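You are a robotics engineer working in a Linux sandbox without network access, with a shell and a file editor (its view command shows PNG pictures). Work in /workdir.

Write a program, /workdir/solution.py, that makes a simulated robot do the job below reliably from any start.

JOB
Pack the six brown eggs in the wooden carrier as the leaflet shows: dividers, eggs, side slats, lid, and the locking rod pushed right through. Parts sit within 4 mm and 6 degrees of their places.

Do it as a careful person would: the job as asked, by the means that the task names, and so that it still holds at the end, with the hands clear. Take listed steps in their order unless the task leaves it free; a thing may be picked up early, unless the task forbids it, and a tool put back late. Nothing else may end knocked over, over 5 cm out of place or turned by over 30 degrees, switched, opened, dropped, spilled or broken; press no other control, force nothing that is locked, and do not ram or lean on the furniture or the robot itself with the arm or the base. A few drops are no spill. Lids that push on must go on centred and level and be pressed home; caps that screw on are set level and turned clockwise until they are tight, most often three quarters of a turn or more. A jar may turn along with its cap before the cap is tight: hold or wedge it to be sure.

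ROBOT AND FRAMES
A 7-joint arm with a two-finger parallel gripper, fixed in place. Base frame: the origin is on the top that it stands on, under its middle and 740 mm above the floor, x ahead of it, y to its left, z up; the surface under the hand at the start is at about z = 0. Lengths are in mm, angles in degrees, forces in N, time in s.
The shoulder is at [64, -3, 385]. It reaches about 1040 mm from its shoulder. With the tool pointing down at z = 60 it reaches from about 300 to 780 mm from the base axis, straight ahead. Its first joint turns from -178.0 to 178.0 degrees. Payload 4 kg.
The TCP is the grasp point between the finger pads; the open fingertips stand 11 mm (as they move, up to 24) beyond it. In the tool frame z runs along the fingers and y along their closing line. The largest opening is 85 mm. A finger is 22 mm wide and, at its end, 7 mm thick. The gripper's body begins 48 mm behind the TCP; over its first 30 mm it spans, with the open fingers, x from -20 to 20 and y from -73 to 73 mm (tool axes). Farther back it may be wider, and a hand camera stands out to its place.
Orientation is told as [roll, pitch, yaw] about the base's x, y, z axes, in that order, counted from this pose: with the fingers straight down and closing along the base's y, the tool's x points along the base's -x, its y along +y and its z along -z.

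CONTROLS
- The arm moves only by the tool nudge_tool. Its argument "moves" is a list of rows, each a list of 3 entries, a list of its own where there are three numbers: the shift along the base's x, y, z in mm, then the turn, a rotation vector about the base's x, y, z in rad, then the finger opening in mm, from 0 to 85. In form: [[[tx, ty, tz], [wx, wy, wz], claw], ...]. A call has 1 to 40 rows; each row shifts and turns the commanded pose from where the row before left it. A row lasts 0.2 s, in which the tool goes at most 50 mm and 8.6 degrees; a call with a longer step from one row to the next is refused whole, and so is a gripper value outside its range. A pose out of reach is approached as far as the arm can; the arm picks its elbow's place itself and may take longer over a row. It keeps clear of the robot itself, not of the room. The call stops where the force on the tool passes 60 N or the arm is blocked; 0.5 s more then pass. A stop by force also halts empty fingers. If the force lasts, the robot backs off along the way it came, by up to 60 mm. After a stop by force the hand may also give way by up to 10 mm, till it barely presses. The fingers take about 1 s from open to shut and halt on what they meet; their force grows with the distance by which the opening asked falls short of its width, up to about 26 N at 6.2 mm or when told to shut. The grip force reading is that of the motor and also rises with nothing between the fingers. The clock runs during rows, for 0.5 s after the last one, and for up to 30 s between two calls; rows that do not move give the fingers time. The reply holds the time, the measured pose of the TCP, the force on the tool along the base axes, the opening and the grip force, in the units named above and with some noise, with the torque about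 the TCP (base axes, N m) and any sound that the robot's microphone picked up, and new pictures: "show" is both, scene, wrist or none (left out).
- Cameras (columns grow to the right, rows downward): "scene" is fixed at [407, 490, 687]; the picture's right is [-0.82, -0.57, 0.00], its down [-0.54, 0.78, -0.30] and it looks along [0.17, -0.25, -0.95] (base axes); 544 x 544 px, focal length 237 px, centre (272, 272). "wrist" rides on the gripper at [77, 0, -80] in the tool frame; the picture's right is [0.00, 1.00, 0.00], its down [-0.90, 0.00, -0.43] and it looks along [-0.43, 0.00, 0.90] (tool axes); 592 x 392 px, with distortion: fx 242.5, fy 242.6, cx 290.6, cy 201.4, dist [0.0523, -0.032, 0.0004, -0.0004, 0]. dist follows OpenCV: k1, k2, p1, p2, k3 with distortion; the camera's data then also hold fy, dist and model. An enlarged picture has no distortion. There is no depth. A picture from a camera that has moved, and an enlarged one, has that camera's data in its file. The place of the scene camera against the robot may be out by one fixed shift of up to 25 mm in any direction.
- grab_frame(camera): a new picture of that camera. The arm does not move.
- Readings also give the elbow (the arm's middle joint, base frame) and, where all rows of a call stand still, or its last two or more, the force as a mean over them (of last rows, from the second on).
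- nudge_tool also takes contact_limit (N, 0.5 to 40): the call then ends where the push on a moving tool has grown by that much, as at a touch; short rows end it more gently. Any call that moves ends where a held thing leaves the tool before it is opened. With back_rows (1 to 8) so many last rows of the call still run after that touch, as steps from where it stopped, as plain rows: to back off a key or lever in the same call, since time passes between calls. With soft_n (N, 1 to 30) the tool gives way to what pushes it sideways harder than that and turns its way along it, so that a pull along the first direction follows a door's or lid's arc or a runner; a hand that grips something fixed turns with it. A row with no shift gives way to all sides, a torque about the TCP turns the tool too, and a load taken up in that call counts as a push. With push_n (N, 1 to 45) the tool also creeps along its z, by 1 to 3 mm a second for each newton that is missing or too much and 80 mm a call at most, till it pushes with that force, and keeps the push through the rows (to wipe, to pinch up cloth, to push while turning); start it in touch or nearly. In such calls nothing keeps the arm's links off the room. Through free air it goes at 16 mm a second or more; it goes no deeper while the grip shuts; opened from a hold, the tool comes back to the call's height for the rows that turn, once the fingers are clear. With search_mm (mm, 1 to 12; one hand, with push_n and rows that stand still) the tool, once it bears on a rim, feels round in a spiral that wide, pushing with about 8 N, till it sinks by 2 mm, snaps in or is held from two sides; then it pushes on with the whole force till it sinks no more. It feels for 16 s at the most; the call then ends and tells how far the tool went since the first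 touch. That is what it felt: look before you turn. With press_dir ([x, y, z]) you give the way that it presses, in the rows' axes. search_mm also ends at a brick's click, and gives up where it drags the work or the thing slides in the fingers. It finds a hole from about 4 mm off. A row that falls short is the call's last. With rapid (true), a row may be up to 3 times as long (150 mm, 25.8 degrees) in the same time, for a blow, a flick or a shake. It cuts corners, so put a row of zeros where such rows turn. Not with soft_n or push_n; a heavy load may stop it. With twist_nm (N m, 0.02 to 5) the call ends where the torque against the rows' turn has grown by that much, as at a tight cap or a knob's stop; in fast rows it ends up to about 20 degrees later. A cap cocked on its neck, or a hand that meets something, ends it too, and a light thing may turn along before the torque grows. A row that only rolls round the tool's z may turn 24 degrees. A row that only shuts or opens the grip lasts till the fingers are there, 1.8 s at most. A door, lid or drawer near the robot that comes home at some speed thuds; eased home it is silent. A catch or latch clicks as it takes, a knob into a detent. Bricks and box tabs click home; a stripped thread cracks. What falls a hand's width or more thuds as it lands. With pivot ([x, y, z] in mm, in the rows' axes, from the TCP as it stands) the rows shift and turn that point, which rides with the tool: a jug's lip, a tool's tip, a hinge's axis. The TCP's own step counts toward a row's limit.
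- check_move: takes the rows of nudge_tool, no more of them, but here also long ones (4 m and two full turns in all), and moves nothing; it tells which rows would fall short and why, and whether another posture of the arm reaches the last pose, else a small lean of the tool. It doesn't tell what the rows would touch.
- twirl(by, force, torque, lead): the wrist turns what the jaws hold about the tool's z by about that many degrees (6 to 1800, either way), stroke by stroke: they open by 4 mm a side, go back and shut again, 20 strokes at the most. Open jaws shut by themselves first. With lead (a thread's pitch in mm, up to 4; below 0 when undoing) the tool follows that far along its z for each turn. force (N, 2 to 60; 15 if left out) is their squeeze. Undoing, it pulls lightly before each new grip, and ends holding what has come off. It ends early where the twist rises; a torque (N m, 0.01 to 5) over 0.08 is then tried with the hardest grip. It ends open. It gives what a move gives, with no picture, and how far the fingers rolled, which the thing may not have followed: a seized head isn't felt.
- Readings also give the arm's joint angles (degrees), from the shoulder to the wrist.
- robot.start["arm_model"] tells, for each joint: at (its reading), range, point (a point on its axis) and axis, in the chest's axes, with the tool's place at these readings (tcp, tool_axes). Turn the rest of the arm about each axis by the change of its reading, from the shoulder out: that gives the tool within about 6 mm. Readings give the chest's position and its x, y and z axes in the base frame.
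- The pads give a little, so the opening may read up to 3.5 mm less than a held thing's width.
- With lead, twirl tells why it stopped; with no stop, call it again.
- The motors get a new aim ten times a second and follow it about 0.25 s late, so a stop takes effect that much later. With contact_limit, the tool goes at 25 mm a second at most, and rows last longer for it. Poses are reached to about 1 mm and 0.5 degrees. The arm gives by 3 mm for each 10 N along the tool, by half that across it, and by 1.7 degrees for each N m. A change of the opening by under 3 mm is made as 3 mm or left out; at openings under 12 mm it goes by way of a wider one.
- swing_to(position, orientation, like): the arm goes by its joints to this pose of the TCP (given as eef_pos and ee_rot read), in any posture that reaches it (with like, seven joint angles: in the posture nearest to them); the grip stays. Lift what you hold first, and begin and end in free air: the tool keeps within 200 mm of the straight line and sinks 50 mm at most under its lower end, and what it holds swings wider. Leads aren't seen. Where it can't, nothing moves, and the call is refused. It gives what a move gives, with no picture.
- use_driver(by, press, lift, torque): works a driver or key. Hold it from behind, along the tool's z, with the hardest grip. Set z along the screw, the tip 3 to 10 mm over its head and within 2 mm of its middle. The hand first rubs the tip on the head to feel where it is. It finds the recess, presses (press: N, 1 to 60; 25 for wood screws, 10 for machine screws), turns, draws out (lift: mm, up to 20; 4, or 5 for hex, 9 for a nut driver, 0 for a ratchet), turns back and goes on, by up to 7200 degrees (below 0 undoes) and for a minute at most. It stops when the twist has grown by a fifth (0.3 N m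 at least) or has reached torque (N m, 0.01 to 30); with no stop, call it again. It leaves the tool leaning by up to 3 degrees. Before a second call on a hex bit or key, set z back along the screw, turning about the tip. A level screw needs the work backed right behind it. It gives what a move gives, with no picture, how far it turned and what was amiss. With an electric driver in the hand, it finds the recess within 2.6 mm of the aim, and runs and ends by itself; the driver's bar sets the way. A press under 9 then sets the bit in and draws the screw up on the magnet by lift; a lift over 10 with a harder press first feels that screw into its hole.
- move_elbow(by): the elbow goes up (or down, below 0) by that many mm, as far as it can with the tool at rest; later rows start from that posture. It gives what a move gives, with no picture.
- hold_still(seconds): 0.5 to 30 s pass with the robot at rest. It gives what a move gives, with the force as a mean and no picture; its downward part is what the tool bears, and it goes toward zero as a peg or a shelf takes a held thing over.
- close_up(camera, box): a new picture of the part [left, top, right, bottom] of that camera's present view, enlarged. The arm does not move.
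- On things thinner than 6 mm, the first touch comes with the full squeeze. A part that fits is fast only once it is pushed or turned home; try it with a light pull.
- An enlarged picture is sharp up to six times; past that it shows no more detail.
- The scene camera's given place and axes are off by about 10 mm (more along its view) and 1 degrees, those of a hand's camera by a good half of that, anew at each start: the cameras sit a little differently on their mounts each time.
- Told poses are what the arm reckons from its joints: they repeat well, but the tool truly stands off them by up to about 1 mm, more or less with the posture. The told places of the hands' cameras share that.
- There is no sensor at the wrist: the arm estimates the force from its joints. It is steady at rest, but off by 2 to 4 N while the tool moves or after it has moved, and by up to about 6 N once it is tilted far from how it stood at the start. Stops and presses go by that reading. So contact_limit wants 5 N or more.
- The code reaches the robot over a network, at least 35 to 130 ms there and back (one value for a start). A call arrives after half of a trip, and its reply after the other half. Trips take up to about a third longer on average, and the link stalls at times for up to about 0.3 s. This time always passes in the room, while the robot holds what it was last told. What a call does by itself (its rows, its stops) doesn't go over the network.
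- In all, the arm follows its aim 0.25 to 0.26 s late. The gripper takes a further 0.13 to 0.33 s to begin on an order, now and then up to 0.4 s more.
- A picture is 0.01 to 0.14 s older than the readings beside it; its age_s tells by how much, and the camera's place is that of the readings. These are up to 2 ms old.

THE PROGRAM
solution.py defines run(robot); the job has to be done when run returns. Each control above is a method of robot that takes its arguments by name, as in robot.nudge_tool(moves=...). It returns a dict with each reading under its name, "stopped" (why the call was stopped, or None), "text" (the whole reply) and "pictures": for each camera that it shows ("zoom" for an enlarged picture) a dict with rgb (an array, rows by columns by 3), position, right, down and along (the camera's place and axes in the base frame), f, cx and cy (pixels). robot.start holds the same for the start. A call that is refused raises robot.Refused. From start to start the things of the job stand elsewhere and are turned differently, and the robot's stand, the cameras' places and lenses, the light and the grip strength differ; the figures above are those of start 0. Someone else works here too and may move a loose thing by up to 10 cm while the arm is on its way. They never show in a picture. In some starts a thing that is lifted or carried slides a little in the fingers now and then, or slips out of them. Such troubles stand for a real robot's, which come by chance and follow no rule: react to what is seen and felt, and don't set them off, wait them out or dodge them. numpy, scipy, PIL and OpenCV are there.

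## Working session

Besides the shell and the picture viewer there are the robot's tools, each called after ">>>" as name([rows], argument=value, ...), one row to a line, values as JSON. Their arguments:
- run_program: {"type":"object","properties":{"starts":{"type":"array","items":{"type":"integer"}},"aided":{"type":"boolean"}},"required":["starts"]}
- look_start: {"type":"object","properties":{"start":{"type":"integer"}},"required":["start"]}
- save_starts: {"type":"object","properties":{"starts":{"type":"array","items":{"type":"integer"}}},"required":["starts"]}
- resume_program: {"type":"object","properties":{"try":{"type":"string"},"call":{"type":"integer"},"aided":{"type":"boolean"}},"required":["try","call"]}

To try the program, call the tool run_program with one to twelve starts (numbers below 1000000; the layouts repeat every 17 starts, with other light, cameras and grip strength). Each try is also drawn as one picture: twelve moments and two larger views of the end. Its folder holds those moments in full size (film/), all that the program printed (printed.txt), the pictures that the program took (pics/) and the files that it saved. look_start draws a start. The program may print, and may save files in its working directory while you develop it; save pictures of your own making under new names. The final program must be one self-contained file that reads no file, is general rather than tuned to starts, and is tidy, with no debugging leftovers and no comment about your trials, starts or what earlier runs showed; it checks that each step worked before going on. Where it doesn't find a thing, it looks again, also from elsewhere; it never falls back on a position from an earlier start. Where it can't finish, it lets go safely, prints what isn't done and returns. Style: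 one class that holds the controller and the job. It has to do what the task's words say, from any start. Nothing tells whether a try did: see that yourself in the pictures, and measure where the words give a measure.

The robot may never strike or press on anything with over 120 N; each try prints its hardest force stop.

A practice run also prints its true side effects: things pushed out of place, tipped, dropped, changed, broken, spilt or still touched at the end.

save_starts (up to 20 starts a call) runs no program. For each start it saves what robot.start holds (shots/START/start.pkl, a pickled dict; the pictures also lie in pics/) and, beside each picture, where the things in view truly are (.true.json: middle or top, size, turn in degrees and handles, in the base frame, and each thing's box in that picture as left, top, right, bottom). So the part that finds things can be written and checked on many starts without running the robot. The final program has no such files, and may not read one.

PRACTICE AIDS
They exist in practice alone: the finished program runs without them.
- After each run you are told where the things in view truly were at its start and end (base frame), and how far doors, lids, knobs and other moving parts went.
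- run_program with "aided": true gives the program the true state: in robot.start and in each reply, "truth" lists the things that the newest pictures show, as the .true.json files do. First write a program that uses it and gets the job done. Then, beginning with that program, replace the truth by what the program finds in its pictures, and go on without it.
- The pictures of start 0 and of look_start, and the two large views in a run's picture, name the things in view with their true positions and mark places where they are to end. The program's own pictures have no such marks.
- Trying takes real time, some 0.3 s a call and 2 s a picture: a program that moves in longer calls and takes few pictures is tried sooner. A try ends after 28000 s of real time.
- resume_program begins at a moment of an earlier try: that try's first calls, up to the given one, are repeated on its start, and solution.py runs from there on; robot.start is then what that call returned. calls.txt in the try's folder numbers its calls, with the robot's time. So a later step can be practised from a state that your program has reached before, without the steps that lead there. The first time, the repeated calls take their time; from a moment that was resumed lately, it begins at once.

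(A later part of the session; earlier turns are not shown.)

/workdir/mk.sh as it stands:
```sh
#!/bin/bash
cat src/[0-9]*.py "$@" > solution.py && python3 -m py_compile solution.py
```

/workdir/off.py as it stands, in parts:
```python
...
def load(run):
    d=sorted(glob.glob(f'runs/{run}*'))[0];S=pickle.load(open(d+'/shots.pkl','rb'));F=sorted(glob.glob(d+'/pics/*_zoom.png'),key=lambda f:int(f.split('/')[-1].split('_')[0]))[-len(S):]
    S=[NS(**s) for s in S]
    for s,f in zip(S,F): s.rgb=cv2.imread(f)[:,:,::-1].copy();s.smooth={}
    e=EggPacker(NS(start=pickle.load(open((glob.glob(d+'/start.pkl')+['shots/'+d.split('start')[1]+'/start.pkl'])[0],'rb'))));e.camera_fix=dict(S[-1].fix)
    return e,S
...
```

```bash
cd /workdir && cat > tmp/lt.py <<'E'
import pickle,sys,glob
for d in sorted(glob.glob(f"runs/{sys.argv[1]}_start*")):
    S=pickle.load(open(d+"/shots.pkl","rb"))
    for sh in reversed(S):
        e=[t for t in sh["truth"] if t["name"]=="brown egg"]
        if len(e)==6:
            print(d, sh["call"], [t["tilt"] for t in e]); break
E
python3 tmp/lt.py 027; ./mk.sh; wc -l solution.py; awk 'length>120' solution.py; python3 -m pyflakes solution.py 2>&1 | head; cp -r src tmp/src_v2; sed -n 1,140p solution.py
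```

```text
runs/027_start10 765 [2, 1, 1, 2, 1, 1]
runs/027_start20 774 [3, 0, 2, 1, 1, 1]
runs/027_start43 780 [1, 1, 1, 2, 0, 1]
1745 solution.py
python3.13: No module named pyflakes
"""Packs six eggs in the wooden carrier: dividers, eggs, side slats, lid and locking rod.

Poses are 4 x 4 matrices in the base frame, in mm. Each part is known by its shape, and is
located by fitting the edges of that shape to pictures of the hand camera.
"""
from contextlib import suppress
from itertools import chain, product
from types import SimpleNamespace

import cv2
import numpy as np
from scipy.linalg import block_diag
from scipy.ndimage import maximum_filter, maximum_filter1d
from scipy.optimize import least_squares
from scipy.spatial.transform import Rotation

# Shapes as boxes (x0, x1, y0, y1, z0, z1), each mirrored in x and y; x runs along the part.
BOXES = {
    "carrier": [(-85, 85, -56.5, 56.5, 0, 12.1), (-85, 85, 56.5, 63.8, 0, 41),
                (85, 95, -70, 70, 0, 41), (85, 95, -56.95, 56.95, 41, 72.3),
                (90.8, 95, 56.95, 62.95, 41, 72.3), (85, 95, 62.95, 70, 41, 72.3),
                (85, 95, -20, 20, 72.3, 120), (85, 95, -11.7, 11.7, 120, 128),
                (80, 85, 2.5, 6.5, 12.1, 39)],
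    "long": [(-84.5, 84.5, -2, 2, 2, 14), (-82.5, 82.5, -2, 2, 0, 2),
             (31.5, 84.5, -2, 2, 14, 26), (33, 82.5, -2, 2, 26, 28),
             (-26.5, 26.5, -2, 2, 14, 26), (-25, 25, -2, 2, 26, 28)],
    "short": [(-55, 55, -2, 2, 14, 26), (-53, 53, -2, 2, 26, 28),
              (2.5, 55, -2, 2, 2, 14), (4, 53, -2, 2, 0, 2)],
    "slat": [(-90, 90, -2.5, 2.5, 0, 31)],
    "lid": [(-84.2, 84.2, -21.2, 21.2, 0, 6), (-100, 100, 21.2, 70, 0, 6),
            (-8, 8, -34.7, 34.7, 6, 30)],
    "rack": [(-50, 50, -100, 100, 0, 10), (32, 48, 3, 37, 10, 18),
             (32, 48, 43, 77, 10, 18), (32, 48, 83, 100, 10, 18)],
    "board": [(-110, 110, -70, 70, 0, 14)],
    "egg": [(-20.8, 20.8, -11, 11, -17, 13), (-11, 11, -20.8, 20.8, -17, 13),
            (-16, 16, -16, 16, -23, 20), (-9, 9, -9, 9, -28, 28)],
    "rod": [(-91, 115, -6, 6, -6, 6), (-115, -91, -12, 12, -12, 12)],
    "rod rest": [(-80, 80, -20, 20, 0, 6), (62, 76, -19, 19, 6, 22), (62, 76, 7, 19, 22, 29)],
    "stand": [(-122, 122, -180, 180, 78, 101)],
}
# Each plate's least tilt of the hand and the place of the grip along it.
PLATES = {"long": (12, 3), "short": (22, -15), "slat": (0, 8)}
DIVIDERS, GREEN = ("long", "short"), ("slat", "lid")
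NAMES = {"carrier": "carrier", "board": "egg board", "long": "long divider", "short": "short divider", "egg": "egg",
         "slat": "side slat", "lid": "lid", "rod": "locking rod"}
COUNTS = {"carrier": 1, "rack": 1, "board": 1, "long": 1, "short": 2, "egg": 6, "slat": 2, "lid": 1, "rod": 1}
LEAST_EVIDENCE = {"carrier": 0.5, "rack": 0.53, "board": 0.53, "long": 0.55, "short": 0.55, "egg": 0.55,
                  "slat": 0.55, "lid": 0.5, "rod": 0.6}
# How a thing may lie: the height of its middle, its pitch and roll. The first is how it is laid out.
FALLEN_PLATE = [(4, 0, 90), (22, 0, 90), (46, 0, 90), (75, 0, 90), (40, -24, 90), (40, 24, 90),
                (22, 0, 45), (22, 0, -45), (55, 0, 0)]
RESTS = {"carrier": [(64, 0, 0)], "rack": [(9, 0, 0)], "board": [(7, 0, 0)],
         "long": [(24, 0, 0)] + FALLEN_PLATE, "short": [(24, 0, 0)] + FALLEN_PLATE,
         "slat": [(25.5, 0, 0)] + FALLEN_PLATE, "egg": [(37, 0, 0), (21, 90, 0), (33, 90, 0), (58, 90, 0)],
         "lid": [(15, 0, 0), (50, 0, 0), (87, 0, 0), (130, 0, 0)], "rod": [(28, 0, 0), (9, 2, 0), (88, 0, 0)]}
# To a camera that is not calibrated yet, the carrier may seem to stand higher or lower.
SEEMING_RESTS = [(height, 0, 0) for height in range(28, 101, 9)]
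# What the parts are laid out on, and their places there.
HOLDERS = {"long": "rack", "short": "rack", "slat": "rack", "egg": "board"}
PLACES = {"rack": [(0, y, 10) for y in range(-80, 81, 40)],
          "board": [(x, y, 37) for x in (-75, 0, 75) for y in (-37.5, 37.5)]}
CELLS = [(x, y) for x in (-57.85, 0.0, 57.85) for y in (-28.85, 28.85)]
FLOOR_Z, CELL_WALL_Z, END_WALL_Z, POST_Z, BORE_Z = 12.1, 41.0, 72.3, 128.0, 110.55
KNOB = np.linspace((-111, 0, 0), (-95, 0, 0), 15)
CUP_RADIUS, BORE_RADIUS = 12.45, 6.7
NOTCH_X, GROOVE_Y = 29.0, 59.95
EGG_RADIUS, EGG_HALF, EGG_TAPER, EGG_WAIST, EGG_SEAT_Z = 20.8, 28.0, 0.11, -3.0, 34.7

HAND_DOWN = np.diag([1.0, -1.0, -1.0])
READING_ZERO = np.diag([-1.0, 1.0, -1.0])
TRAVEL_Z, SWING_Z = 195.0, 370.0
OPEN, ROD_OPENING = 85.0, 25.0


class EggPacker:
    """The robot's controller and the packing job. A step that fails raises RuntimeError."""

    def __init__(self, robot):
        self.robot = robot
        self.read(robot.start)
        self.command = self.tool.copy()
        self.claw = OPEN
        self.views = robot.start["pictures"]
        self.mount = self.inv(self.tool) @ self.told_camera(self.views["wrist"])
        self.shapes = {kind: self.make_shape(kind) for kind in BOXES}
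        self.hand_points = {}
        self.stand = self.thing("stand", self.pose((0, 55, 0)))
        self.things = [self.stand]
        self.held = None
        self.tiles = []
        self.egg_trim = np.zeros(2)
        self.measure_arm(robot.start)
        self.uncalibrate()

    # ---------------------------------------------------------------- geometry

    @staticmethod
    def pose(position=(0, 0, 0), yaw=0.0, pitch=0.0, roll=0.0):
        out = np.eye(4)
        out[:3, :3] = Rotation.from_euler("ZYX", [yaw, pitch, roll], degrees=True).as_matrix()
        out[:3, 3] = position
        return out

    @staticmethod
    def twist(six):
        """The pose of a shift (mm) and a rotation vector (degrees)."""
        out = np.eye(4)
        out[:3, :3] = Rotation.from_rotvec(six[3:], degrees=True).as_matrix()
        out[:3, 3] = six[:3]
        return out

    @staticmethod
    def turn_of(pose):
        return Rotation.from_matrix(pose[:3, :3]).as_rotvec(degrees=True)

    @staticmethod
    def yaw_of(pose):
        return float(np.degrees(np.arctan2(pose[1, 0], pose[0, 0])))

    @staticmethod
    def lean_of(pose):
        return float(np.degrees(np.arccos(np.clip(pose[2, 2], -1, 1))))

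    @staticmethod
    def inv(pose):
        return np.linalg.inv(pose)

    @staticmethod
    def apply(pose, points):
        return np.asarray(points, float) @ pose[:3, :3].T + pose[:3, 3]

    @staticmethod
    def wrap(angle, period=360.0):
        return (angle + period / 2) % period - period / 2

    def difference(self, start, end):
        """The shift and turn, in start's axes, that lead from start to end."""
        change = self.inv(start) @ end
        return np.array([*change[:3, 3], *self.turn_of(change)])
```

```bash
cd /workdir && ./mk.sh && tail -5 solution.py && md5sum solution.py
```

```text
        self.move(self.overhead(self.command, 260))


def run(robot):
    EggPacker(robot).run()
7327779d5849bf2c10e9075be87d5971  solution.py
```

>>> run_program(starts=[108,109,110,111,112,113])

```text
start 108: the program ran to its end; ended at 1135 s after 702 calls; force stops 0; side effects: none; picture: runs/028_start108/film.png
truly, at the start (base frame, mm): egg carrier middle [486.0, 70.0, 64.0], turned 47.0 degrees; long divider middle [350.0, -117.0, 24.0], turned 25.0 degrees; short divider middle [384.0, -190.0, 24.0], turned 25.0 degrees; side slat middle [333.0, -81.0, 26.0], turned 25.0 degrees; short divider middle [367.0, -153.0, 24.0], turned 25.0 degrees; side slat middle [316.0, -45.0, 26.0], turned 25.0 degrees; brown egg middle [673.0, 204.0, 37.0], turned 47.0 degrees; brown egg middle [724.0, 259.0, 37.0], turned 47.0 degrees; brown egg middle [776.0, 313.0, 37.0], turned 47.0 degrees; brown egg middle [728.0, 153.0, 37.0], turned 47.0 degrees; brown egg middle [779.0, 207.0, 37.0], turned 47.0 degrees; brown egg middle [830.0, 262.0, 37.0], turned 47.0 degrees; carrier lid middle [563.0, 315.0, 15.0], turned 50.0 degrees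; locking rod middle [237.0, 13.0, 28.0], turned -30.0 degrees; carrier leaflet middle [291.0, 348.0, 133.0], turned 44.0 degrees; egg board middle [751.0, 233.0, 7.0], turned 47.0 degrees
truly, at the end (base frame, mm): egg carrier middle [485.0, 70.0, 64.0], turned 46.0 degrees; carrier lid middle [486.0, 70.0, 87.0], turned 46.0 degrees; locking rod middle [482.0, 67.0, 109.0], turned 136.0 degrees; carrier leaflet middle [291.0, 348.0, 133.0], turned 44.0 degrees; rod rest middle [236.0, 12.0, 15.0], turned 60.0 degrees; slotted board middle [350.0, -117.0, 9.0], turned 25.0 degrees; egg board middle [751.0, 233.0, 7.0], turned 47.0 degrees
The carrier is packed and locked.

start 109: the program ran to its end; ended at 1115 s after 701 calls; force stops 0; side effects: none; picture: runs/028_start109/film.png
truly, at the start (base frame, mm): egg carrier middle [493.0, 37.0, 64.0], turned 73.0 degrees; long divider middle [341.0, -186.0, 24.0], turned 50.0 degrees; short divider middle [402.0, -237.0, 24.0], turned 50.0 degrees; side slat middle [310.0, -160.0, 26.0], turned 50.0 degrees; short divider middle [372.0, -211.0, 24.0], turned 50.0 degrees; side slat middle [279.0, -134.0, 26.0], turned 50.0 degrees; brown egg middle [655.0, 153.0, 37.0], turned 50.0 degrees; brown egg middle [703.0, 210.0, 37.0], turned 50.0 degrees; brown egg middle [751.0, 268.0, 37.0], turned 50.0 degrees; brown egg middle [713.0, 105.0, 37.0], turned 50.0 degrees; brown egg middle [761.0, 163.0, 37.0], turned 50.0 degrees; brown egg middle [808.0, 221.0, 37.0], turned 50.0 degrees; carrier lid middle [622.0, 341.0, 15.0], turned 43.0 degrees; locking rod middle [165.0, -91.0, 28.0], turned -44.0 degrees; egg board middle [731.0, 186.0, 7.0], turned 50.0 degrees; carrier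 leaflet middle [297.0, 287.0, 133.0], turned 45.0 degrees
truly, at the end (base frame, mm): egg carrier middle [493.0, 36.0, 64.0], turned 73.0 degrees; carrier lid middle [493.0, 36.0, 87.0], turned 73.0 degrees; locking rod middle [492.0, 32.0, 109.0], turned 163.0 degrees; carrier leaflet middle [297.0, 287.0, 133.0], turned 45.0 degrees; slotted board middle [341.0, -186.0, 9.0], turned 50.0 degrees; egg board middle [731.0, 186.0, 7.0], turned 50.0 degrees; rod rest middle [164.0, -92.0, 15.0], turned 46.0 degrees
The carrier is packed and locked.

start 110: the program ran to its end; ended at 1210 s after 685 calls; force stops 0; side effects: none; picture: runs/028_start110/film.png
truly, at the start (base frame, mm): egg carrier middle [470.0, 81.0, 64.0], turned 24.0 degrees; long divider middle [319.0, -140.0, 24.0], turned 29.0 degrees; short divider middle [358.0, -210.0, 24.0], turned 29.0 degrees; side slat middle [299.0, -105.0, 26.0], turned 29.0 degrees; short divider middle [338.0, -175.0, 24.0], turned 29.0 degrees; side slat middle [279.0, -71.0, 26.0], turned 29.0 degrees; brown egg middle [642.0, 147.0, 37.0], turned 49.0 degrees; brown egg middle [691.0, 203.0, 37.0], turned 49.0 degrees; brown egg middle [741.0, 259.0, 37.0], turned 49.0 degrees; brown egg middle [698.0, 97.0, 37.0], turned 49.0 degrees; brown egg middle [748.0, 153.0, 37.0], turned 49.0 degrees; brown egg middle [797.0, 210.0, 37.0], turned 49.0 degrees; carrier lid middle [626.0, 390.0, 15.0], turned 21.0 degrees; locking rod middle [227.0, 25.0, 28.0], turned -43.0 degrees; slotted board middle [319.0, -140.0, 9.0], turned 29.0 degrees; egg board middle [719.0, 178.0, 7.0], turned 49.0 degrees
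truly, at the end (base frame, mm): egg carrier middle [470.0, 81.0, 64.0], turned 24.0 degrees; side slat middle [494.0, 26.0, 56.0], turned 24.0 degrees; carrier lid middle [470.0, 81.0, 87.0], turned 24.0 degrees; locking rod middle [466.0, 78.0, 109.0], turned -66.0 degrees; carrier leaflet middle [238.0, 292.0, 133.0], turned 49.0 degrees; rod rest middle [226.0, 25.0, 15.0], turned 47.0 degrees; egg board middle [719.0, 178.0, 7.0], turned 49.0 degrees; slotted board middle [319.0, -141.0, 9.0], turned 30.0 degrees
The carrier is packed and locked.

start 111: the program ran to its end; ended at 1271 s after 744 calls; force stops 0; side effects: none; picture: runs/028_start111/film.png
truly, at the start (base frame, mm): egg carrier middle [450.0, 64.0, 64.0], turned 34.0 degrees; long divider middle [363.0, -175.0, 24.0], turned 48.0 degrees; short divider middle [423.0, -228.0, 24.0], turned 48.0 degrees; side slat middle [334.0, -148.0, 26.0], turned 48.0 degrees; short divider middle [393.0, -201.0, 24.0], turned 48.0 degrees; side slat middle [304.0, -122.0, 26.0], turned 48.0 degrees; brown egg middle [658.0, 158.0, 37.0], turned 51.0 degrees; brown egg middle [705.0, 217.0, 37.0], turned 51.0 degrees; brown egg middle [752.0, 275.0, 37.0], turned 51.0 degrees; brown egg middle [716.0, 111.0, 37.0], turned 51.0 degrees; brown egg middle [763.0, 170.0, 37.0], turned 51.0 degrees; brown egg middle [810.0, 228.0, 37.0], turned 51.0 degrees; carrier lid middle [655.0, 364.0, 15.0], turned 39.0 degrees; locking rod middle [226.0, -111.0, 28.0], turned -41.0 degrees; slotted board middle [363.0, -175.0, 9.0], turned 48.0 degrees
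truly, at the end (base frame, mm): egg carrier middle [478.0, 22.0, 64.0], turned 34.0 degrees; side slat middle [445.0, 72.0, 56.0], turned 34.0 degrees; carrier lid middle [479.0, 22.0, 87.0], turned 34.0 degrees; locking rod middle [475.0, 19.0, 109.0], turned 124.0 degrees; slotted board middle [363.0, -175.0, 9.0], turned 48.0 degrees; carrier leaflet middle [338.0, 353.0, 133.0], turned 38.0 degrees; rod rest middle [225.0, -111.0, 15.0], turned 49.0 degrees; egg board middle [734.0, 193.0, 7.0], turned 51.0 degrees
The carrier is packed and locked.

start 112: the program ran to its end; ended at 1358 s after 827 calls; force stops 0; side effects: none; picture: runs/028_start112/film.png
truly, at the start (base frame, mm): egg carrier middle [488.0, 32.0, 64.0], turned 47.0 degrees; long divider middle [332.0, -226.0, 24.0], turned 44.0 degrees; short divider middle [388.0, -283.0, 24.0], turned 44.0 degrees; side slat middle [304.0, -197.0, 26.0], turned 44.0 degrees; short divider middle [360.0, -254.0, 24.0], turned 44.0 degrees; side slat middle [276.0, -169.0, 26.0], turned 44.0 degrees; brown egg middle [692.0, 107.0, 37.0], turned 45.0 degrees; brown egg middle [745.0, 160.0, 37.0], turned 45.0 degrees; brown egg middle [798.0, 212.0, 37.0], turned 45.0 degrees; brown egg middle [745.0, 53.0, 37.0], turned 45.0 degrees; brown egg middle [798.0, 106.0, 37.0], turned 45.0 degrees; brown egg middle [851.0, 159.0, 37.0], turned 45.0 degrees; carrier lid middle [685.0, 340.0, 15.0], turned 53.0 degrees; locking rod middle [227.0, -60.0, 28.0], turned -21.0 degrees; slotted board middle [332.0, -226.0, 9.0], turned 44.0 degrees
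truly, at the end (base frame, mm): egg carrier middle [488.0, 32.0, 64.0], turned 47.0 degrees; side slat middle [444.0, 72.0, 56.0], turned 47.0 degrees; carrier lid middle [488.0, 31.0, 87.0], turned 47.0 degrees; locking rod middle [486.0, 28.0, 109.0], turned 137.0 degrees; carrier leaflet middle [386.0, 352.0, 133.0], turned 50.0 degrees; rod rest middle [226.0, -60.0, 15.0], turned 69.0 degrees; slotted board middle [332.0, -226.0, 9.0], turned 45.0 degrees; egg board middle [771.0, 133.0, 7.0], turned 45.0 degrees
Trouble with the locking rod: it does not go into the first post.
The carrier is packed and locked.

start 113: the program ran to its end; ended at 1194 s after 695 calls; force stops 0; side effects: none; picture: runs/028_start113/film.png
truly, at the start (base frame, mm): egg carrier middle [495.0, 8.0, 64.0], turned 24.0 degrees; long divider middle [337.0, -190.0, 24.0], turned 56.0 degrees; short divider middle [403.0, -235.0, 24.0], turned 56.0 degrees; side slat middle [304.0, -168.0, 26.0], turned 56.0 degrees; short divider middle [370.0, -213.0, 24.0], turned 56.0 degrees; side slat middle [271.0, -145.0, 26.0], turned 56.0 degrees; brown egg middle [690.0, 117.0, 37.0], turned 57.0 degrees; brown egg middle [730.0, 180.0, 37.0], turned 57.0 degrees; brown egg middle [771.0, 243.0, 37.0], turned 57.0 degrees; brown egg middle [753.0, 76.0, 37.0], turned 57.0 degrees; brown egg middle [793.0, 139.0, 37.0], turned 57.0 degrees; brown egg middle [834.0, 202.0, 37.0], turned 57.0 degrees; carrier lid middle [621.0, 311.0, 15.0], turned 46.0 degrees; locking rod middle [186.0, -72.0, 28.0], turned -52.0 degrees; carrier leaflet middle [275.0, 265.0, 133.0], turned 44.0 degrees; rod rest middle [185.0, -72.0, 15.0], turned 38.0 degrees
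truly, at the end (base frame, mm): egg carrier middle [494.0, 8.0, 64.0], turned 24.0 degrees; side slat middle [519.0, -47.0, 56.0], turned 24.0 degrees; carrier lid middle [495.0, 9.0, 87.0], turned 24.0 degrees; locking rod middle [491.0, 6.0, 109.0], turned 114.0 degrees; carrier leaflet middle [275.0, 265.0, 133.0], turned 44.0 degrees; slotted board middle [337.0, -190.0, 9.0], turned 56.0 degrees; egg board middle [762.0, 159.0, 7.0], turned 57.0 degrees; rod rest middle [185.0, -73.0, 15.0], turned 38.0 degrees
The carrier is packed and locked.
```

```bash
cd /workdir; ls runs/028_start111 runs/028_start111/film | head -40
```

```text
runs/028_start111:
calls.txt
film
film.png
pics
printed.txt
solution.py

runs/028_start111/film:
00_0s.png
01_36s.png
02_92s.png
03_150s.png
04_227s.png
05_289s.png
06_403s.png
07_503s.png
08_693s.png
09_959s.png
10_1063s.png
11_1271s.png
```

View /workdir/runs/028_start111/film.png

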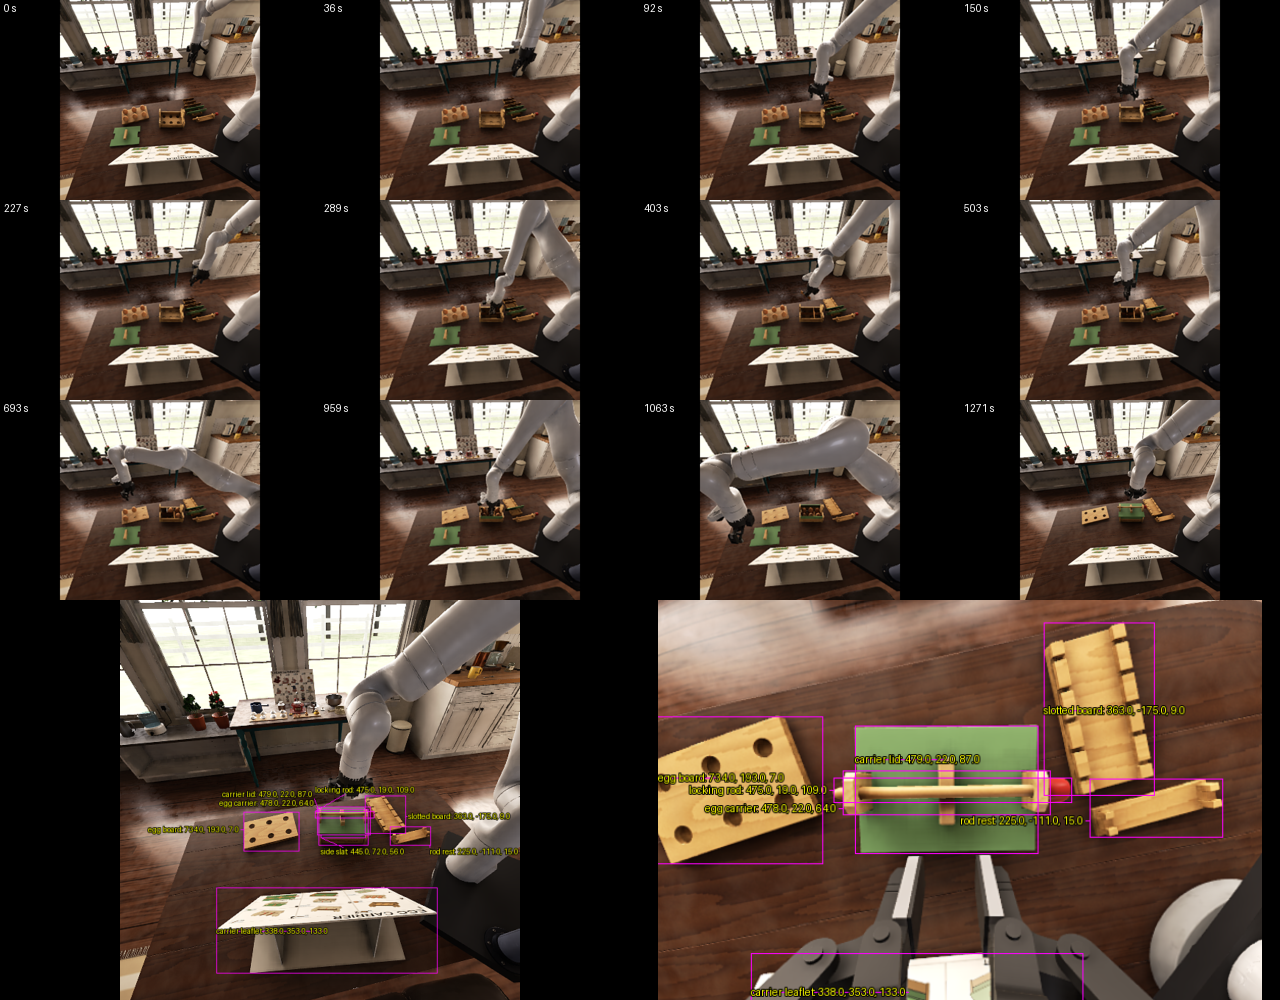

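```bash
cd /workdir && md5sum solution.py; wc -l runs/028_start112/calls.txt; sed -n '640,760p' runs/028_start112/calls.txt | cut -c1-110 | awk 'NR%4==0'; ls runs/028_start112/pics | tail -5; ls runs/028_start112/pics | wc -l
```

```text
7327779d5849bf2c10e9075be87d5971  solution.py
827 runs/028_start112/calls.txt
643 1041.8 s swing_to
647 1045.8 s close_up
651 1082.6 s swing_to
655 1085.9 s close_up
659 1091.2 s close_up
663 1107.4 s nudge_tool
667 1111.1 s nudge_tool
671 1116.8 s nudge_tool
675 1123.5 s swing_to
679 1128.1 s nudge_tool
683 1129.7 s nudge_tool
687 1134.6 s close_up
691 1138.3 s nudge_tool
695 1139.9 s nudge_tool
699 1144.8 s close_up
703 1148.5 s nudge_tool
707 1150.1 s nudge_tool
711 1155.0 s close_up
715 1158.7 s nudge_tool
719 1160.2 s nudge_tool
723 1164.1 s close_up
727 1169.7 s swing_to
731 1183.2 s nudge_tool
735 1191.0 s swing_to
739 1209.2 s swing_to
743 1215.6 s swing_to
747 1221.7 s swing_to
751 1232.4 s swing_to
755 1237.6 s close_up
759 1244.1 s swing_to
880_zoom.png
881_zoom.json
881_zoom.png
882_zoom.json
882_zoom.png
558
```

>>> run_program(starts=[114,115,116,117,118,119])

```text
start 114: the program ran to its end; ended at 1879 s after 1040 calls; force stops 0; side effects: carrier egg3 on the floor; carrier egg4 on the floor; carrier egg5 on the floor; carrier egg6 on the floor; picture: runs/029_start114/film.png
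truly, at the start (base frame, mm): egg carrier middle [468.0, 121.0, 64.0], turned 47.0 degrees; long divider middle [340.0, -176.0, 24.0], turned 59.0 degrees; short divider middle [409.0, -217.0, 24.0], turned 59.0 degrees; side slat middle [305.0, -156.0, 26.0], turned 59.0 degrees; short divider middle [374.0, -196.0, 24.0], turned 59.0 degrees; side slat middle [271.0, -135.0, 26.0], turned 59.0 degrees; brown egg middle [636.0, 167.0, 37.0], turned 45.0 degrees; brown egg middle [689.0, 220.0, 37.0], turned 45.0 degrees; brown egg middle [743.0, 273.0, 37.0], turned 45.0 degrees; brown egg middle [689.0, 114.0, 37.0], turned 45.0 degrees; brown egg middle [742.0, 167.0, 37.0], turned 45.0 degrees; brown egg middle [796.0, 219.0, 37.0], turned 45.0 degrees; carrier lid middle [633.0, 361.0, 15.0], turned 38.0 degrees; locking rod middle [257.0, -40.0, 28.0], turned -45.0 degrees; egg board middle [715.0, 193.0, 7.0], turned 45.0 degrees; slotted board middle [340.0, -176.0, 9.0], turned 59.0 degrees
truly, at the end (base frame, mm): egg carrier middle [515.0, -144.0, 64.0], turned 18.0 degrees; long divider middle [515.0, -144.0, 26.0], turned 18.0 degrees; short divider middle [543.0, -134.0, 26.0], turned -72.0 degrees; side slat middle [303.0, -214.0, 26.0], turned 60.0 degrees; short divider middle [488.0, -152.0, 26.0], turned -72.0 degrees; side slat middle [257.0, -214.0, 26.0], turned 59.0 degrees; brown egg middle [469.0, -189.0, 35.0], turned 106.0 degrees; brown egg middle [452.0, -134.0, 35.0], turned 102.0 degrees; brown egg middle [984.0, -181.0, -721.0], turned -72.0 degrees; brown egg middle [1094.0, -150.0, -721.0], turned 84.0 degrees; brown egg middle [1034.0, -64.0, -721.0], turned -24.0 degrees; carrier lid middle [662.0, 358.0, 15.0], turned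 47.0 degrees; locking rod middle [69.0, -193.0, 28.0], turned 103.0 degrees; carrier leaflet middle [333.0, -21.0, 133.0], turned 16.0 degrees; slotted board middle [338.0, -235.0, 9.0], turned 60.0 degrees
Trouble with the egg: it is no longer where it was.
Trouble with the egg: the arm did not get to [473. -12. 135.] (stopped in row 33: the arm was blocked (hand on something outside); the commanded pose is now the measured one).
Trouble with the egg: the arm did not get to [482. -45. 135.] (stopped in row 23: the held thing left the tool; the commanded pose is now the measured one).
Stopped: no egg was found. Not done: egg, egg, egg, egg, side slat, side slat, lid, locking rod.

start 115: the program ran to its end; ended at 1493 s after 911 calls; force stops 0; side effects: none; picture: runs/029_start115/film.png
truly, at the start (base frame, mm): egg carrier middle [487.0, 75.0, 64.0], turned 68.0 degrees; long divider middle [300.0, -199.0, 24.0], turned 43.0 degrees; short divider middle [354.0, -258.0, 24.0], turned 43.0 degrees; side slat middle [273.0, -169.0, 26.0], turned 43.0 degrees; short divider middle [327.0, -228.0, 24.0], turned 43.0 degrees; side slat middle [246.0, -140.0, 26.0], turned 43.0 degrees; brown egg middle [665.0, 166.0, 37.0], turned 55.0 degrees; brown egg middle [708.0, 227.0, 37.0], turned 55.0 degrees; brown egg middle [752.0, 288.0, 37.0], turned 55.0 degrees; brown egg middle [726.0, 123.0, 37.0], turned 55.0 degrees; brown egg middle [770.0, 184.0, 37.0], turned 55.0 degrees; brown egg middle [813.0, 245.0, 37.0], turned 55.0 degrees; carrier lid middle [604.0, 343.0, 15.0], turned 42.0 degrees; locking rod middle [225.0, 14.0, 28.0], turned -48.0 degrees; carrier leaflet middle [281.0, 326.0, 133.0], turned 48.0 degrees
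truly, at the end (base frame, mm): egg carrier middle [486.0, 75.0, 64.0], turned 68.0 degrees; carrier lid middle [487.0, 74.0, 87.0], turned 68.0 degrees; locking rod middle [485.0, 71.0, 109.0], turned 158.0 degrees; carrier leaflet middle [281.0, 326.0, 133.0], turned 48.0 degrees; rod rest middle [225.0, 13.0, 15.0], turned 42.0 degrees; egg board middle [739.0, 205.0, 7.0], turned 55.0 degrees; slotted board middle [300.0, -199.0, 9.0], turned 43.0 degrees
Trouble with the locking rod: it keeps sliding in the fingers.
The carrier is packed and locked.

start 116: the program ran to its end; ended at 1231 s after 744 calls; force stops 0; side effects: none; picture: runs/029_start116/film.png
truly, at the start (base frame, mm): egg carrier middle [480.0, 89.0, 64.0], turned 71.0 degrees; long divider middle [300.0, -210.0, 24.0], turned 55.0 degrees; short divider middle [366.0, -256.0, 24.0], turned 55.0 degrees; side slat middle [267.0, -188.0, 26.0], turned 55.0 degrees; short divider middle [333.0, -233.0, 24.0], turned 55.0 degrees; side slat middle [234.0, -165.0, 26.0], turned 55.0 degrees; brown egg middle [666.0, 166.0, 37.0], turned 55.0 degrees; brown egg middle [709.0, 227.0, 37.0], turned 55.0 degrees; brown egg middle [753.0, 288.0, 37.0], turned 55.0 degrees; brown egg middle [727.0, 122.0, 37.0], turned 55.0 degrees; brown egg middle [771.0, 184.0, 37.0], turned 55.0 degrees; brown egg middle [814.0, 245.0, 37.0], turned 55.0 degrees; carrier lid middle [587.0, 320.0, 15.0], turned 47.0 degrees; locking rod middle [198.0, -43.0, 28.0], turned -56.0 degrees; carrier leaflet middle [258.0, 281.0, 133.0], turned 50.0 degrees; egg board middle [740.0, 205.0, 7.0], turned 55.0 degrees
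truly, at the end (base frame, mm): egg carrier middle [480.0, 90.0, 64.0], turned 71.0 degrees; carrier lid middle [481.0, 90.0, 87.0], turned 71.0 degrees; locking rod middle [479.0, 86.0, 109.0], turned 161.0 degrees; carrier leaflet middle [258.0, 281.0, 133.0], turned 50.0 degrees; rod rest middle [197.0, -43.0, 15.0], turned 34.0 degrees; egg board middle [740.0, 205.0, 7.0], turned 55.0 degrees; slotted board middle [300.0, -210.0, 9.0], turned 56.0 degrees
The carrier is packed and locked.

start 117: the program ran to its end; ended at 1177 s after 752 calls; force stops 0; side effects: none; picture: runs/029_start117/film.png
truly, at the start (base frame, mm): egg carrier middle [488.0, 83.0, 64.0], turned 50.0 degrees; long divider middle [325.0, -191.0, 24.0], turned 39.0 degrees; short divider middle [376.0, -253.0, 24.0], turned 39.0 degrees; side slat middle [300.0, -160.0, 26.0], turned 39.0 degrees; short divider middle [351.0, -222.0, 24.0], turned 39.0 degrees; side slat middle [274.0, -129.0, 26.0], turned 39.0 degrees; brown egg middle [658.0, 166.0, 37.0], turned 37.0 degrees; brown egg middle [718.0, 211.0, 37.0], turned 37.0 degrees; brown egg middle [778.0, 256.0, 37.0], turned 37.0 degrees; brown egg middle [703.0, 106.0, 37.0], turned 37.0 degrees; brown egg middle [763.0, 151.0, 37.0], turned 37.0 degrees; brown egg middle [823.0, 196.0, 37.0], turned 37.0 degrees; carrier lid middle [621.0, 329.0, 15.0], turned 38.0 degrees; locking rod middle [195.0, -125.0, 28.0], turned -45.0 degrees; carrier leaflet middle [258.0, 292.0, 133.0], turned 43.0 degrees
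truly, at the end (base frame, mm): egg carrier middle [488.0, 84.0, 64.0], turned 50.0 degrees; side slat middle [534.0, 46.0, 56.0], turned 50.0 degrees; carrier lid middle [488.0, 84.0, 87.0], turned 50.0 degrees; locking rod middle [485.0, 81.0, 109.0], turned 140.0 degrees; carrier leaflet middle [258.0, 292.0, 133.0], turned 43.0 degrees; egg board middle [740.0, 181.0, 7.0], turned 37.0 degrees; slotted board middle [325.0, -191.0, 9.0], turned 39.0 degrees; rod rest middle [194.0, -125.0, 15.0], turned 45.0 degrees
The carrier is packed and locked.

start 118: the program ran to its end; ended at 1132 s after 688 calls; force stops 0; side effects: none; picture: runs/029_start118/film.png
truly, at the start (base frame, mm): egg carrier middle [452.0, 74.0, 64.0], turned 34.0 degrees; long divider middle [325.0, -144.0, 24.0], turned 54.0 degrees; short divider middle [390.0, -191.0, 24.0], turned 54.0 degrees; side slat middle [293.0, -120.0, 26.0], turned 54.0 degrees; short divider middle [358.0, -167.0, 24.0], turned 54.0 degrees; side slat middle [261.0, -97.0, 26.0], turned 54.0 degrees; brown egg middle [644.0, 154.0, 37.0], turned 52.0 degrees; brown egg middle [690.0, 213.0, 37.0], turned 52.0 degrees; brown egg middle [736.0, 272.0, 37.0], turned 52.0 degrees; brown egg middle [703.0, 108.0, 37.0], turned 52.0 degrees; brown egg middle [749.0, 167.0, 37.0], turned 52.0 degrees; brown egg middle [795.0, 226.0, 37.0], turned 52.0 degrees; carrier lid middle [574.0, 333.0, 15.0], turned 46.0 degrees; locking rod middle [202.0, -56.0, 28.0], turned -42.0 degrees; slotted board middle [325.0, -144.0, 9.0], turned 54.0 degrees; rod rest middle [201.0, -56.0, 15.0], turned 48.0 degrees
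truly, at the end (base frame, mm): egg carrier middle [452.0, 74.0, 64.0], turned 34.0 degrees; side slat middle [419.0, 124.0, 56.0], turned 34.0 degrees; carrier lid middle [453.0, 74.0, 87.0], turned 34.0 degrees; locking rod middle [449.0, 72.0, 109.0], turned 124.0 degrees; carrier leaflet middle [259.0, 304.0, 133.0], turned 49.0 degrees; slotted board middle [326.0, -144.0, 9.0], turned 54.0 degrees; rod rest middle [201.0, -56.0, 15.0], turned 48.0 degrees; egg board middle [719.0, 190.0, 7.0], turned 52.0 degrees
The carrier is packed and locked.

start 119: the program ran to its end; ended at 1189 s after 690 calls; force stops 0; side effects: none; picture: runs/029_start119/film.png
truly, at the start (base frame, mm): egg carrier middle [544.0, 83.0, 64.0], turned 24.0 degrees; long divider middle [366.0, -116.0, 24.0], turned 66.0 degrees; short divider middle [439.0, -148.0, 24.0], turned 66.0 degrees; side slat middle [329.0, -99.0, 26.0], turned 66.0 degrees; short divider middle [403.0, -132.0, 24.0], turned 66.0 degrees; side slat middle [293.0, -83.0, 26.0], turned 66.0 degrees; brown egg middle [672.0, 210.0, 37.0], turned 47.0 degrees; brown egg middle [723.0, 265.0, 37.0], turned 47.0 degrees; brown egg middle [774.0, 320.0, 37.0], turned 47.0 degrees; brown egg middle [726.0, 159.0, 37.0], turned 47.0 degrees; brown egg middle [778.0, 214.0, 37.0], turned 47.0 degrees; brown egg middle [829.0, 269.0, 37.0], turned 47.0 degrees; carrier lid middle [623.0, 415.0, 15.0], turned 21.0 degrees; locking rod middle [292.0, 64.0, 28.0], turned -44.0 degrees; carrier leaflet middle [278.0, 243.0, 133.0], turned 45.0 degrees
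truly, at the end (base frame, mm): egg carrier middle [547.0, 22.0, 64.0], turned 24.0 degrees; side slat middle [523.0, 77.0, 56.0], turned 24.0 degrees; carrier lid middle [548.0, 22.0, 87.0], turned 24.0 degrees; locking rod middle [543.0, 21.0, 109.0], turned 114.0 degrees; rod rest middle [291.0, 64.0, 15.0], turned 46.0 degrees; slotted board middle [366.0, -116.0, 9.0], turned 66.0 degrees; carrier leaflet middle [278.0, 243.0, 133.0], turned 45.0 degrees; egg board middle [750.0, 239.0, 7.0], turned 47.0 degrees
The carrier is packed and locked.
```

```bash
cd /workdir; ls runs/029_start114/film
```

```text
00_0s.png
01_63s.png
02_110s.png
03_207s.png
04_290s.png
05_446s.png
06_638s.png
07_922s.png
08_1077s.png
09_1332s.png
10_1558s.png
11_1879s.png
```

View /workdir/runs/029_start114/film.png

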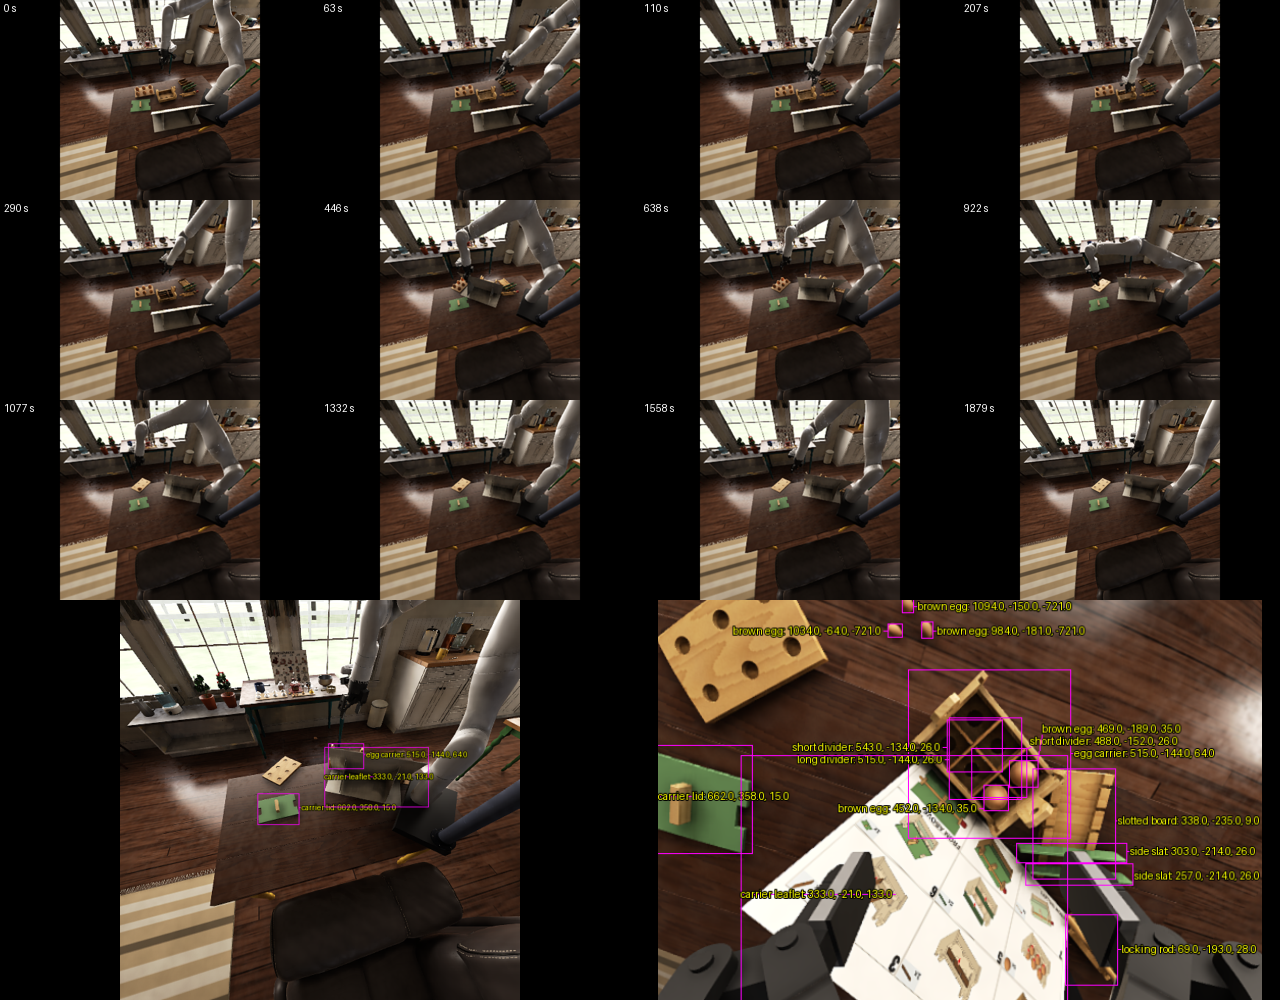

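```bash
cd /workdir && awk '$2>285 && $2<450' runs/029_start114/calls.txt | awk '{printf "%s:%s:%s ", $1,int($2),substr($4,1,2)}'; echo; ls runs/029_start114/pics | grep png | sed -n '60,125p' | tr '\n' ' '; cat runs/029_start114/pics/$(ls runs/029_start114/pics | grep json | sed -n 80p)
```

```text
142:285:sw 143:289:sw 144:291:sw 145:293:sw 146:296:sw 147:299:sw 148:301:sw 149:302:nu 150:303:cl 151:305:nu 152:305:cl 153:306:nu 154:308:nu 155:310:nu 156:312:nu 157:314:nu 158:316:sw 159:320:sw 160:322:sw 161:325:sw 162:328:sw 163:331:sw 164:331:cl 165:331:cl 166:331:cl 167:337:nu 168:337:cl 169:337:cl 170:337:cl 171:339:nu 172:339:cl 173:339:cl 174:339:cl 175:340:nu 176:343:nu 177:345:nu 178:346:nu 179:348:nu 180:350:sw 181:350:cl 182:350:cl 183:354:nu 184:358:sw 185:360:sw 186:362:sw 187:362:cl 188:364:sw 189:366:sw 190:368:sw 191:368:cl 192:370:sw 193:370:cl 194:375:nu 195:376:sw 196:378:sw 197:380:sw 198:381:sw 199:381:cl 200:383:sw 201:385:sw 202:386:sw 203:386:cl 204:388:sw 205:388:cl 206:393:nu 207:395:sw 208:396:sw 209:398:sw 210:400:sw 211:400:cl 212:402:sw 213:402:cl 214:404:sw 215:406:sw 216:406:cl 217:411:nu 218:413:sw 219:413:cl 220:415:sw 221:415:cl 222:417:sw 223:419:sw 224:419:cl 225:423:nu 226:425:sw 227:426:sw 228:428:sw 229:428:cl 230:430:sw 231:430:cl 232:432:sw 233:434:sw 234:434:cl 235:440:nu 236:441:sw 237:443:sw 238:444:sw 239:444:cl 240:446:nu 241:447:nu 242:449:sw 
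110_zoom.png 113_zoom.png 114_zoom.png 115_zoom.png 126_zoom.png 127_zoom.png 134_zoom.png 136_zoom.png 150_zoom.png 151_zoom.png 152_zoom.png 154_zoom.png 155_zoom.png 156_zoom.png 166_zoom.png 167_zoom.png 178_zoom.png 181_zoom.png 194_zoom.png 195_zoom.png 196_zoom.png 198_zoom.png 199_zoom.png 200_zoom.png 202_zoom.png 203_zoom.png 204_zoom.png 212_zoom.png 213_zoom.png 219_zoom.png 223_zoom.png 225_zoom.png 232_zoom.png 236_zoom.png 238_zoom.png 245_zoom.png 247_zoom.png 250_zoom.png 253_zoom.png 255_zoom.png 258_zoom.png 264_zoom.png 266_zoom.png 269_zoom.png 274_zoom.png 282_zoom.png 283_zoom.png 288_zoom.png 292_zoom.png 295_zoom.png 299_zoom.png 302_zoom.png 305_zoom.png 307_zoom.png 311_zoom.png 314_zoom.png 317_zoom.png 319_zoom.png 323_zoom.png 329_zoom.png 332_zoom.png 335_zoom.png 341_zoom.png 344_zoom.png 348_zoom.png 354_zoom.png {"position": [232.2, 629.6, 692.9], "right": [-0.8571, -0.5151, 0.0], "down": [-0.4145, 0.6898, -0.5936], "along": [0.3057, -0.5088, -0.8048], "f": 1247.1, "cx": 206.2, "cy": 502.2, "age_s": 0.055}
```

```bash
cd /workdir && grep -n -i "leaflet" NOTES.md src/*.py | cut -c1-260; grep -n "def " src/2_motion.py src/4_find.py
```

```text
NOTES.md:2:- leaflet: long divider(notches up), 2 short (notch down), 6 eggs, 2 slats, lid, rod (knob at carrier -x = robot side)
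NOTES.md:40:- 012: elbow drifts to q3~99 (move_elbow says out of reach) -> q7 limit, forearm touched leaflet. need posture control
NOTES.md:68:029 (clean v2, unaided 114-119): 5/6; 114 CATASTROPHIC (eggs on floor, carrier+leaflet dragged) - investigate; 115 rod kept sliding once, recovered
src/2_motion.py:3:    def measure_arm(self, start):
src/2_motion.py:13:    def told_pose(self, position, angles):
src/2_motion.py:18:    def read(self, reply):
src/2_motion.py:24:    def wrist_of(self, tool):
src/2_motion.py:27:    def bearing_of(self, point):
src/2_motion.py:30:    def arm_coordinates(self, tool):
src/2_motion.py:38:    def from_arm_coordinates(self, coordinates):
src/2_motion.py:45:    def posture(self, tool):
src/2_motion.py:57:    def reachable(self, tool):
src/2_motion.py:62:    def free(self, tool, opening, part, room=0.5):
src/2_motion.py:67:    def send(self, poses, **options):
src/2_motion.py:83:    def line(self, start, end, step):
src/2_motion.py:89:    def arc(self, start, end):
src/2_motion.py:97:    def move(self, target, step=20.0, **options):
src/2_motion.py:100:    def reach(self, target, step=20.0, **options):
src/2_motion.py:109:    def ease_down(self, depth, sway):
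src/2_motion.py:114:    def swing_like(self, target, joints):
src/2_motion.py:121:    def turn_wrist_over(self, twist):
src/2_motion.py:132:    def swing(self, target):
src/2_motion.py:142:    def within_reach(self, tool):
src/2_motion.py:149:    def overhead(self, tool, height):
src/2_motion.py:154:    def travel(self, target, height=TRAVEL_Z):
src/2_motion.py:162:    def grip(self, opening):
src/2_motion.py:166:    def grip_gently(self):
src/2_motion.py:171:    def settle(self, target, points, tolerance, tries=14):
src/4_find.py:3:    def colour_map(self, kind, colours):
src/4_find.py:17:    def sample(self, shot, image, points):
src/4_find.py:23:    def edge_mask(self, shot, things, width):
src/4_find.py:34:    def edge_maps(self, kind, shot, reach):
src/4_find.py:48:    def match(self, kind, shot, maps, pose, shifts):
src/4_find.py:67:    def search(self, kind, shot, rests, around, radius, yaws=None):
src/4_find.py:91:    def distinct(self, kind, found, count):
src/4_find.py:103:    def view_of(self, point, radius, distance, tilt, turn=0.0, aside=0.0):
src/4_find.py:110:    def survey(self, turn):
src/4_find.py:119:    def polish(self, kind, pose, shots, maps, fallen):
src/4_find.py:136:    def inspect(self, kind, point, rests):
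src/4_find.py:157:    def upended(self, kind, pose):
src/4_find.py:160:    def evidence(self, thing, shots):
src/4_find.py:187:    def note(self, guesses, shots, spread):
src/4_find.py:201:    def loose(self, kind):
src/4_find.py:204:    def missing(self, kind):
src/4_find.py:207:    def forget(self, things):
src/4_find.py:210:    def follow_leads(self, kind, tiles, rests):
src/4_find.py:221:    def find(self, kind, last_seen=()):
src/4_find.py:243:    def in_carrier(self, thing):
```

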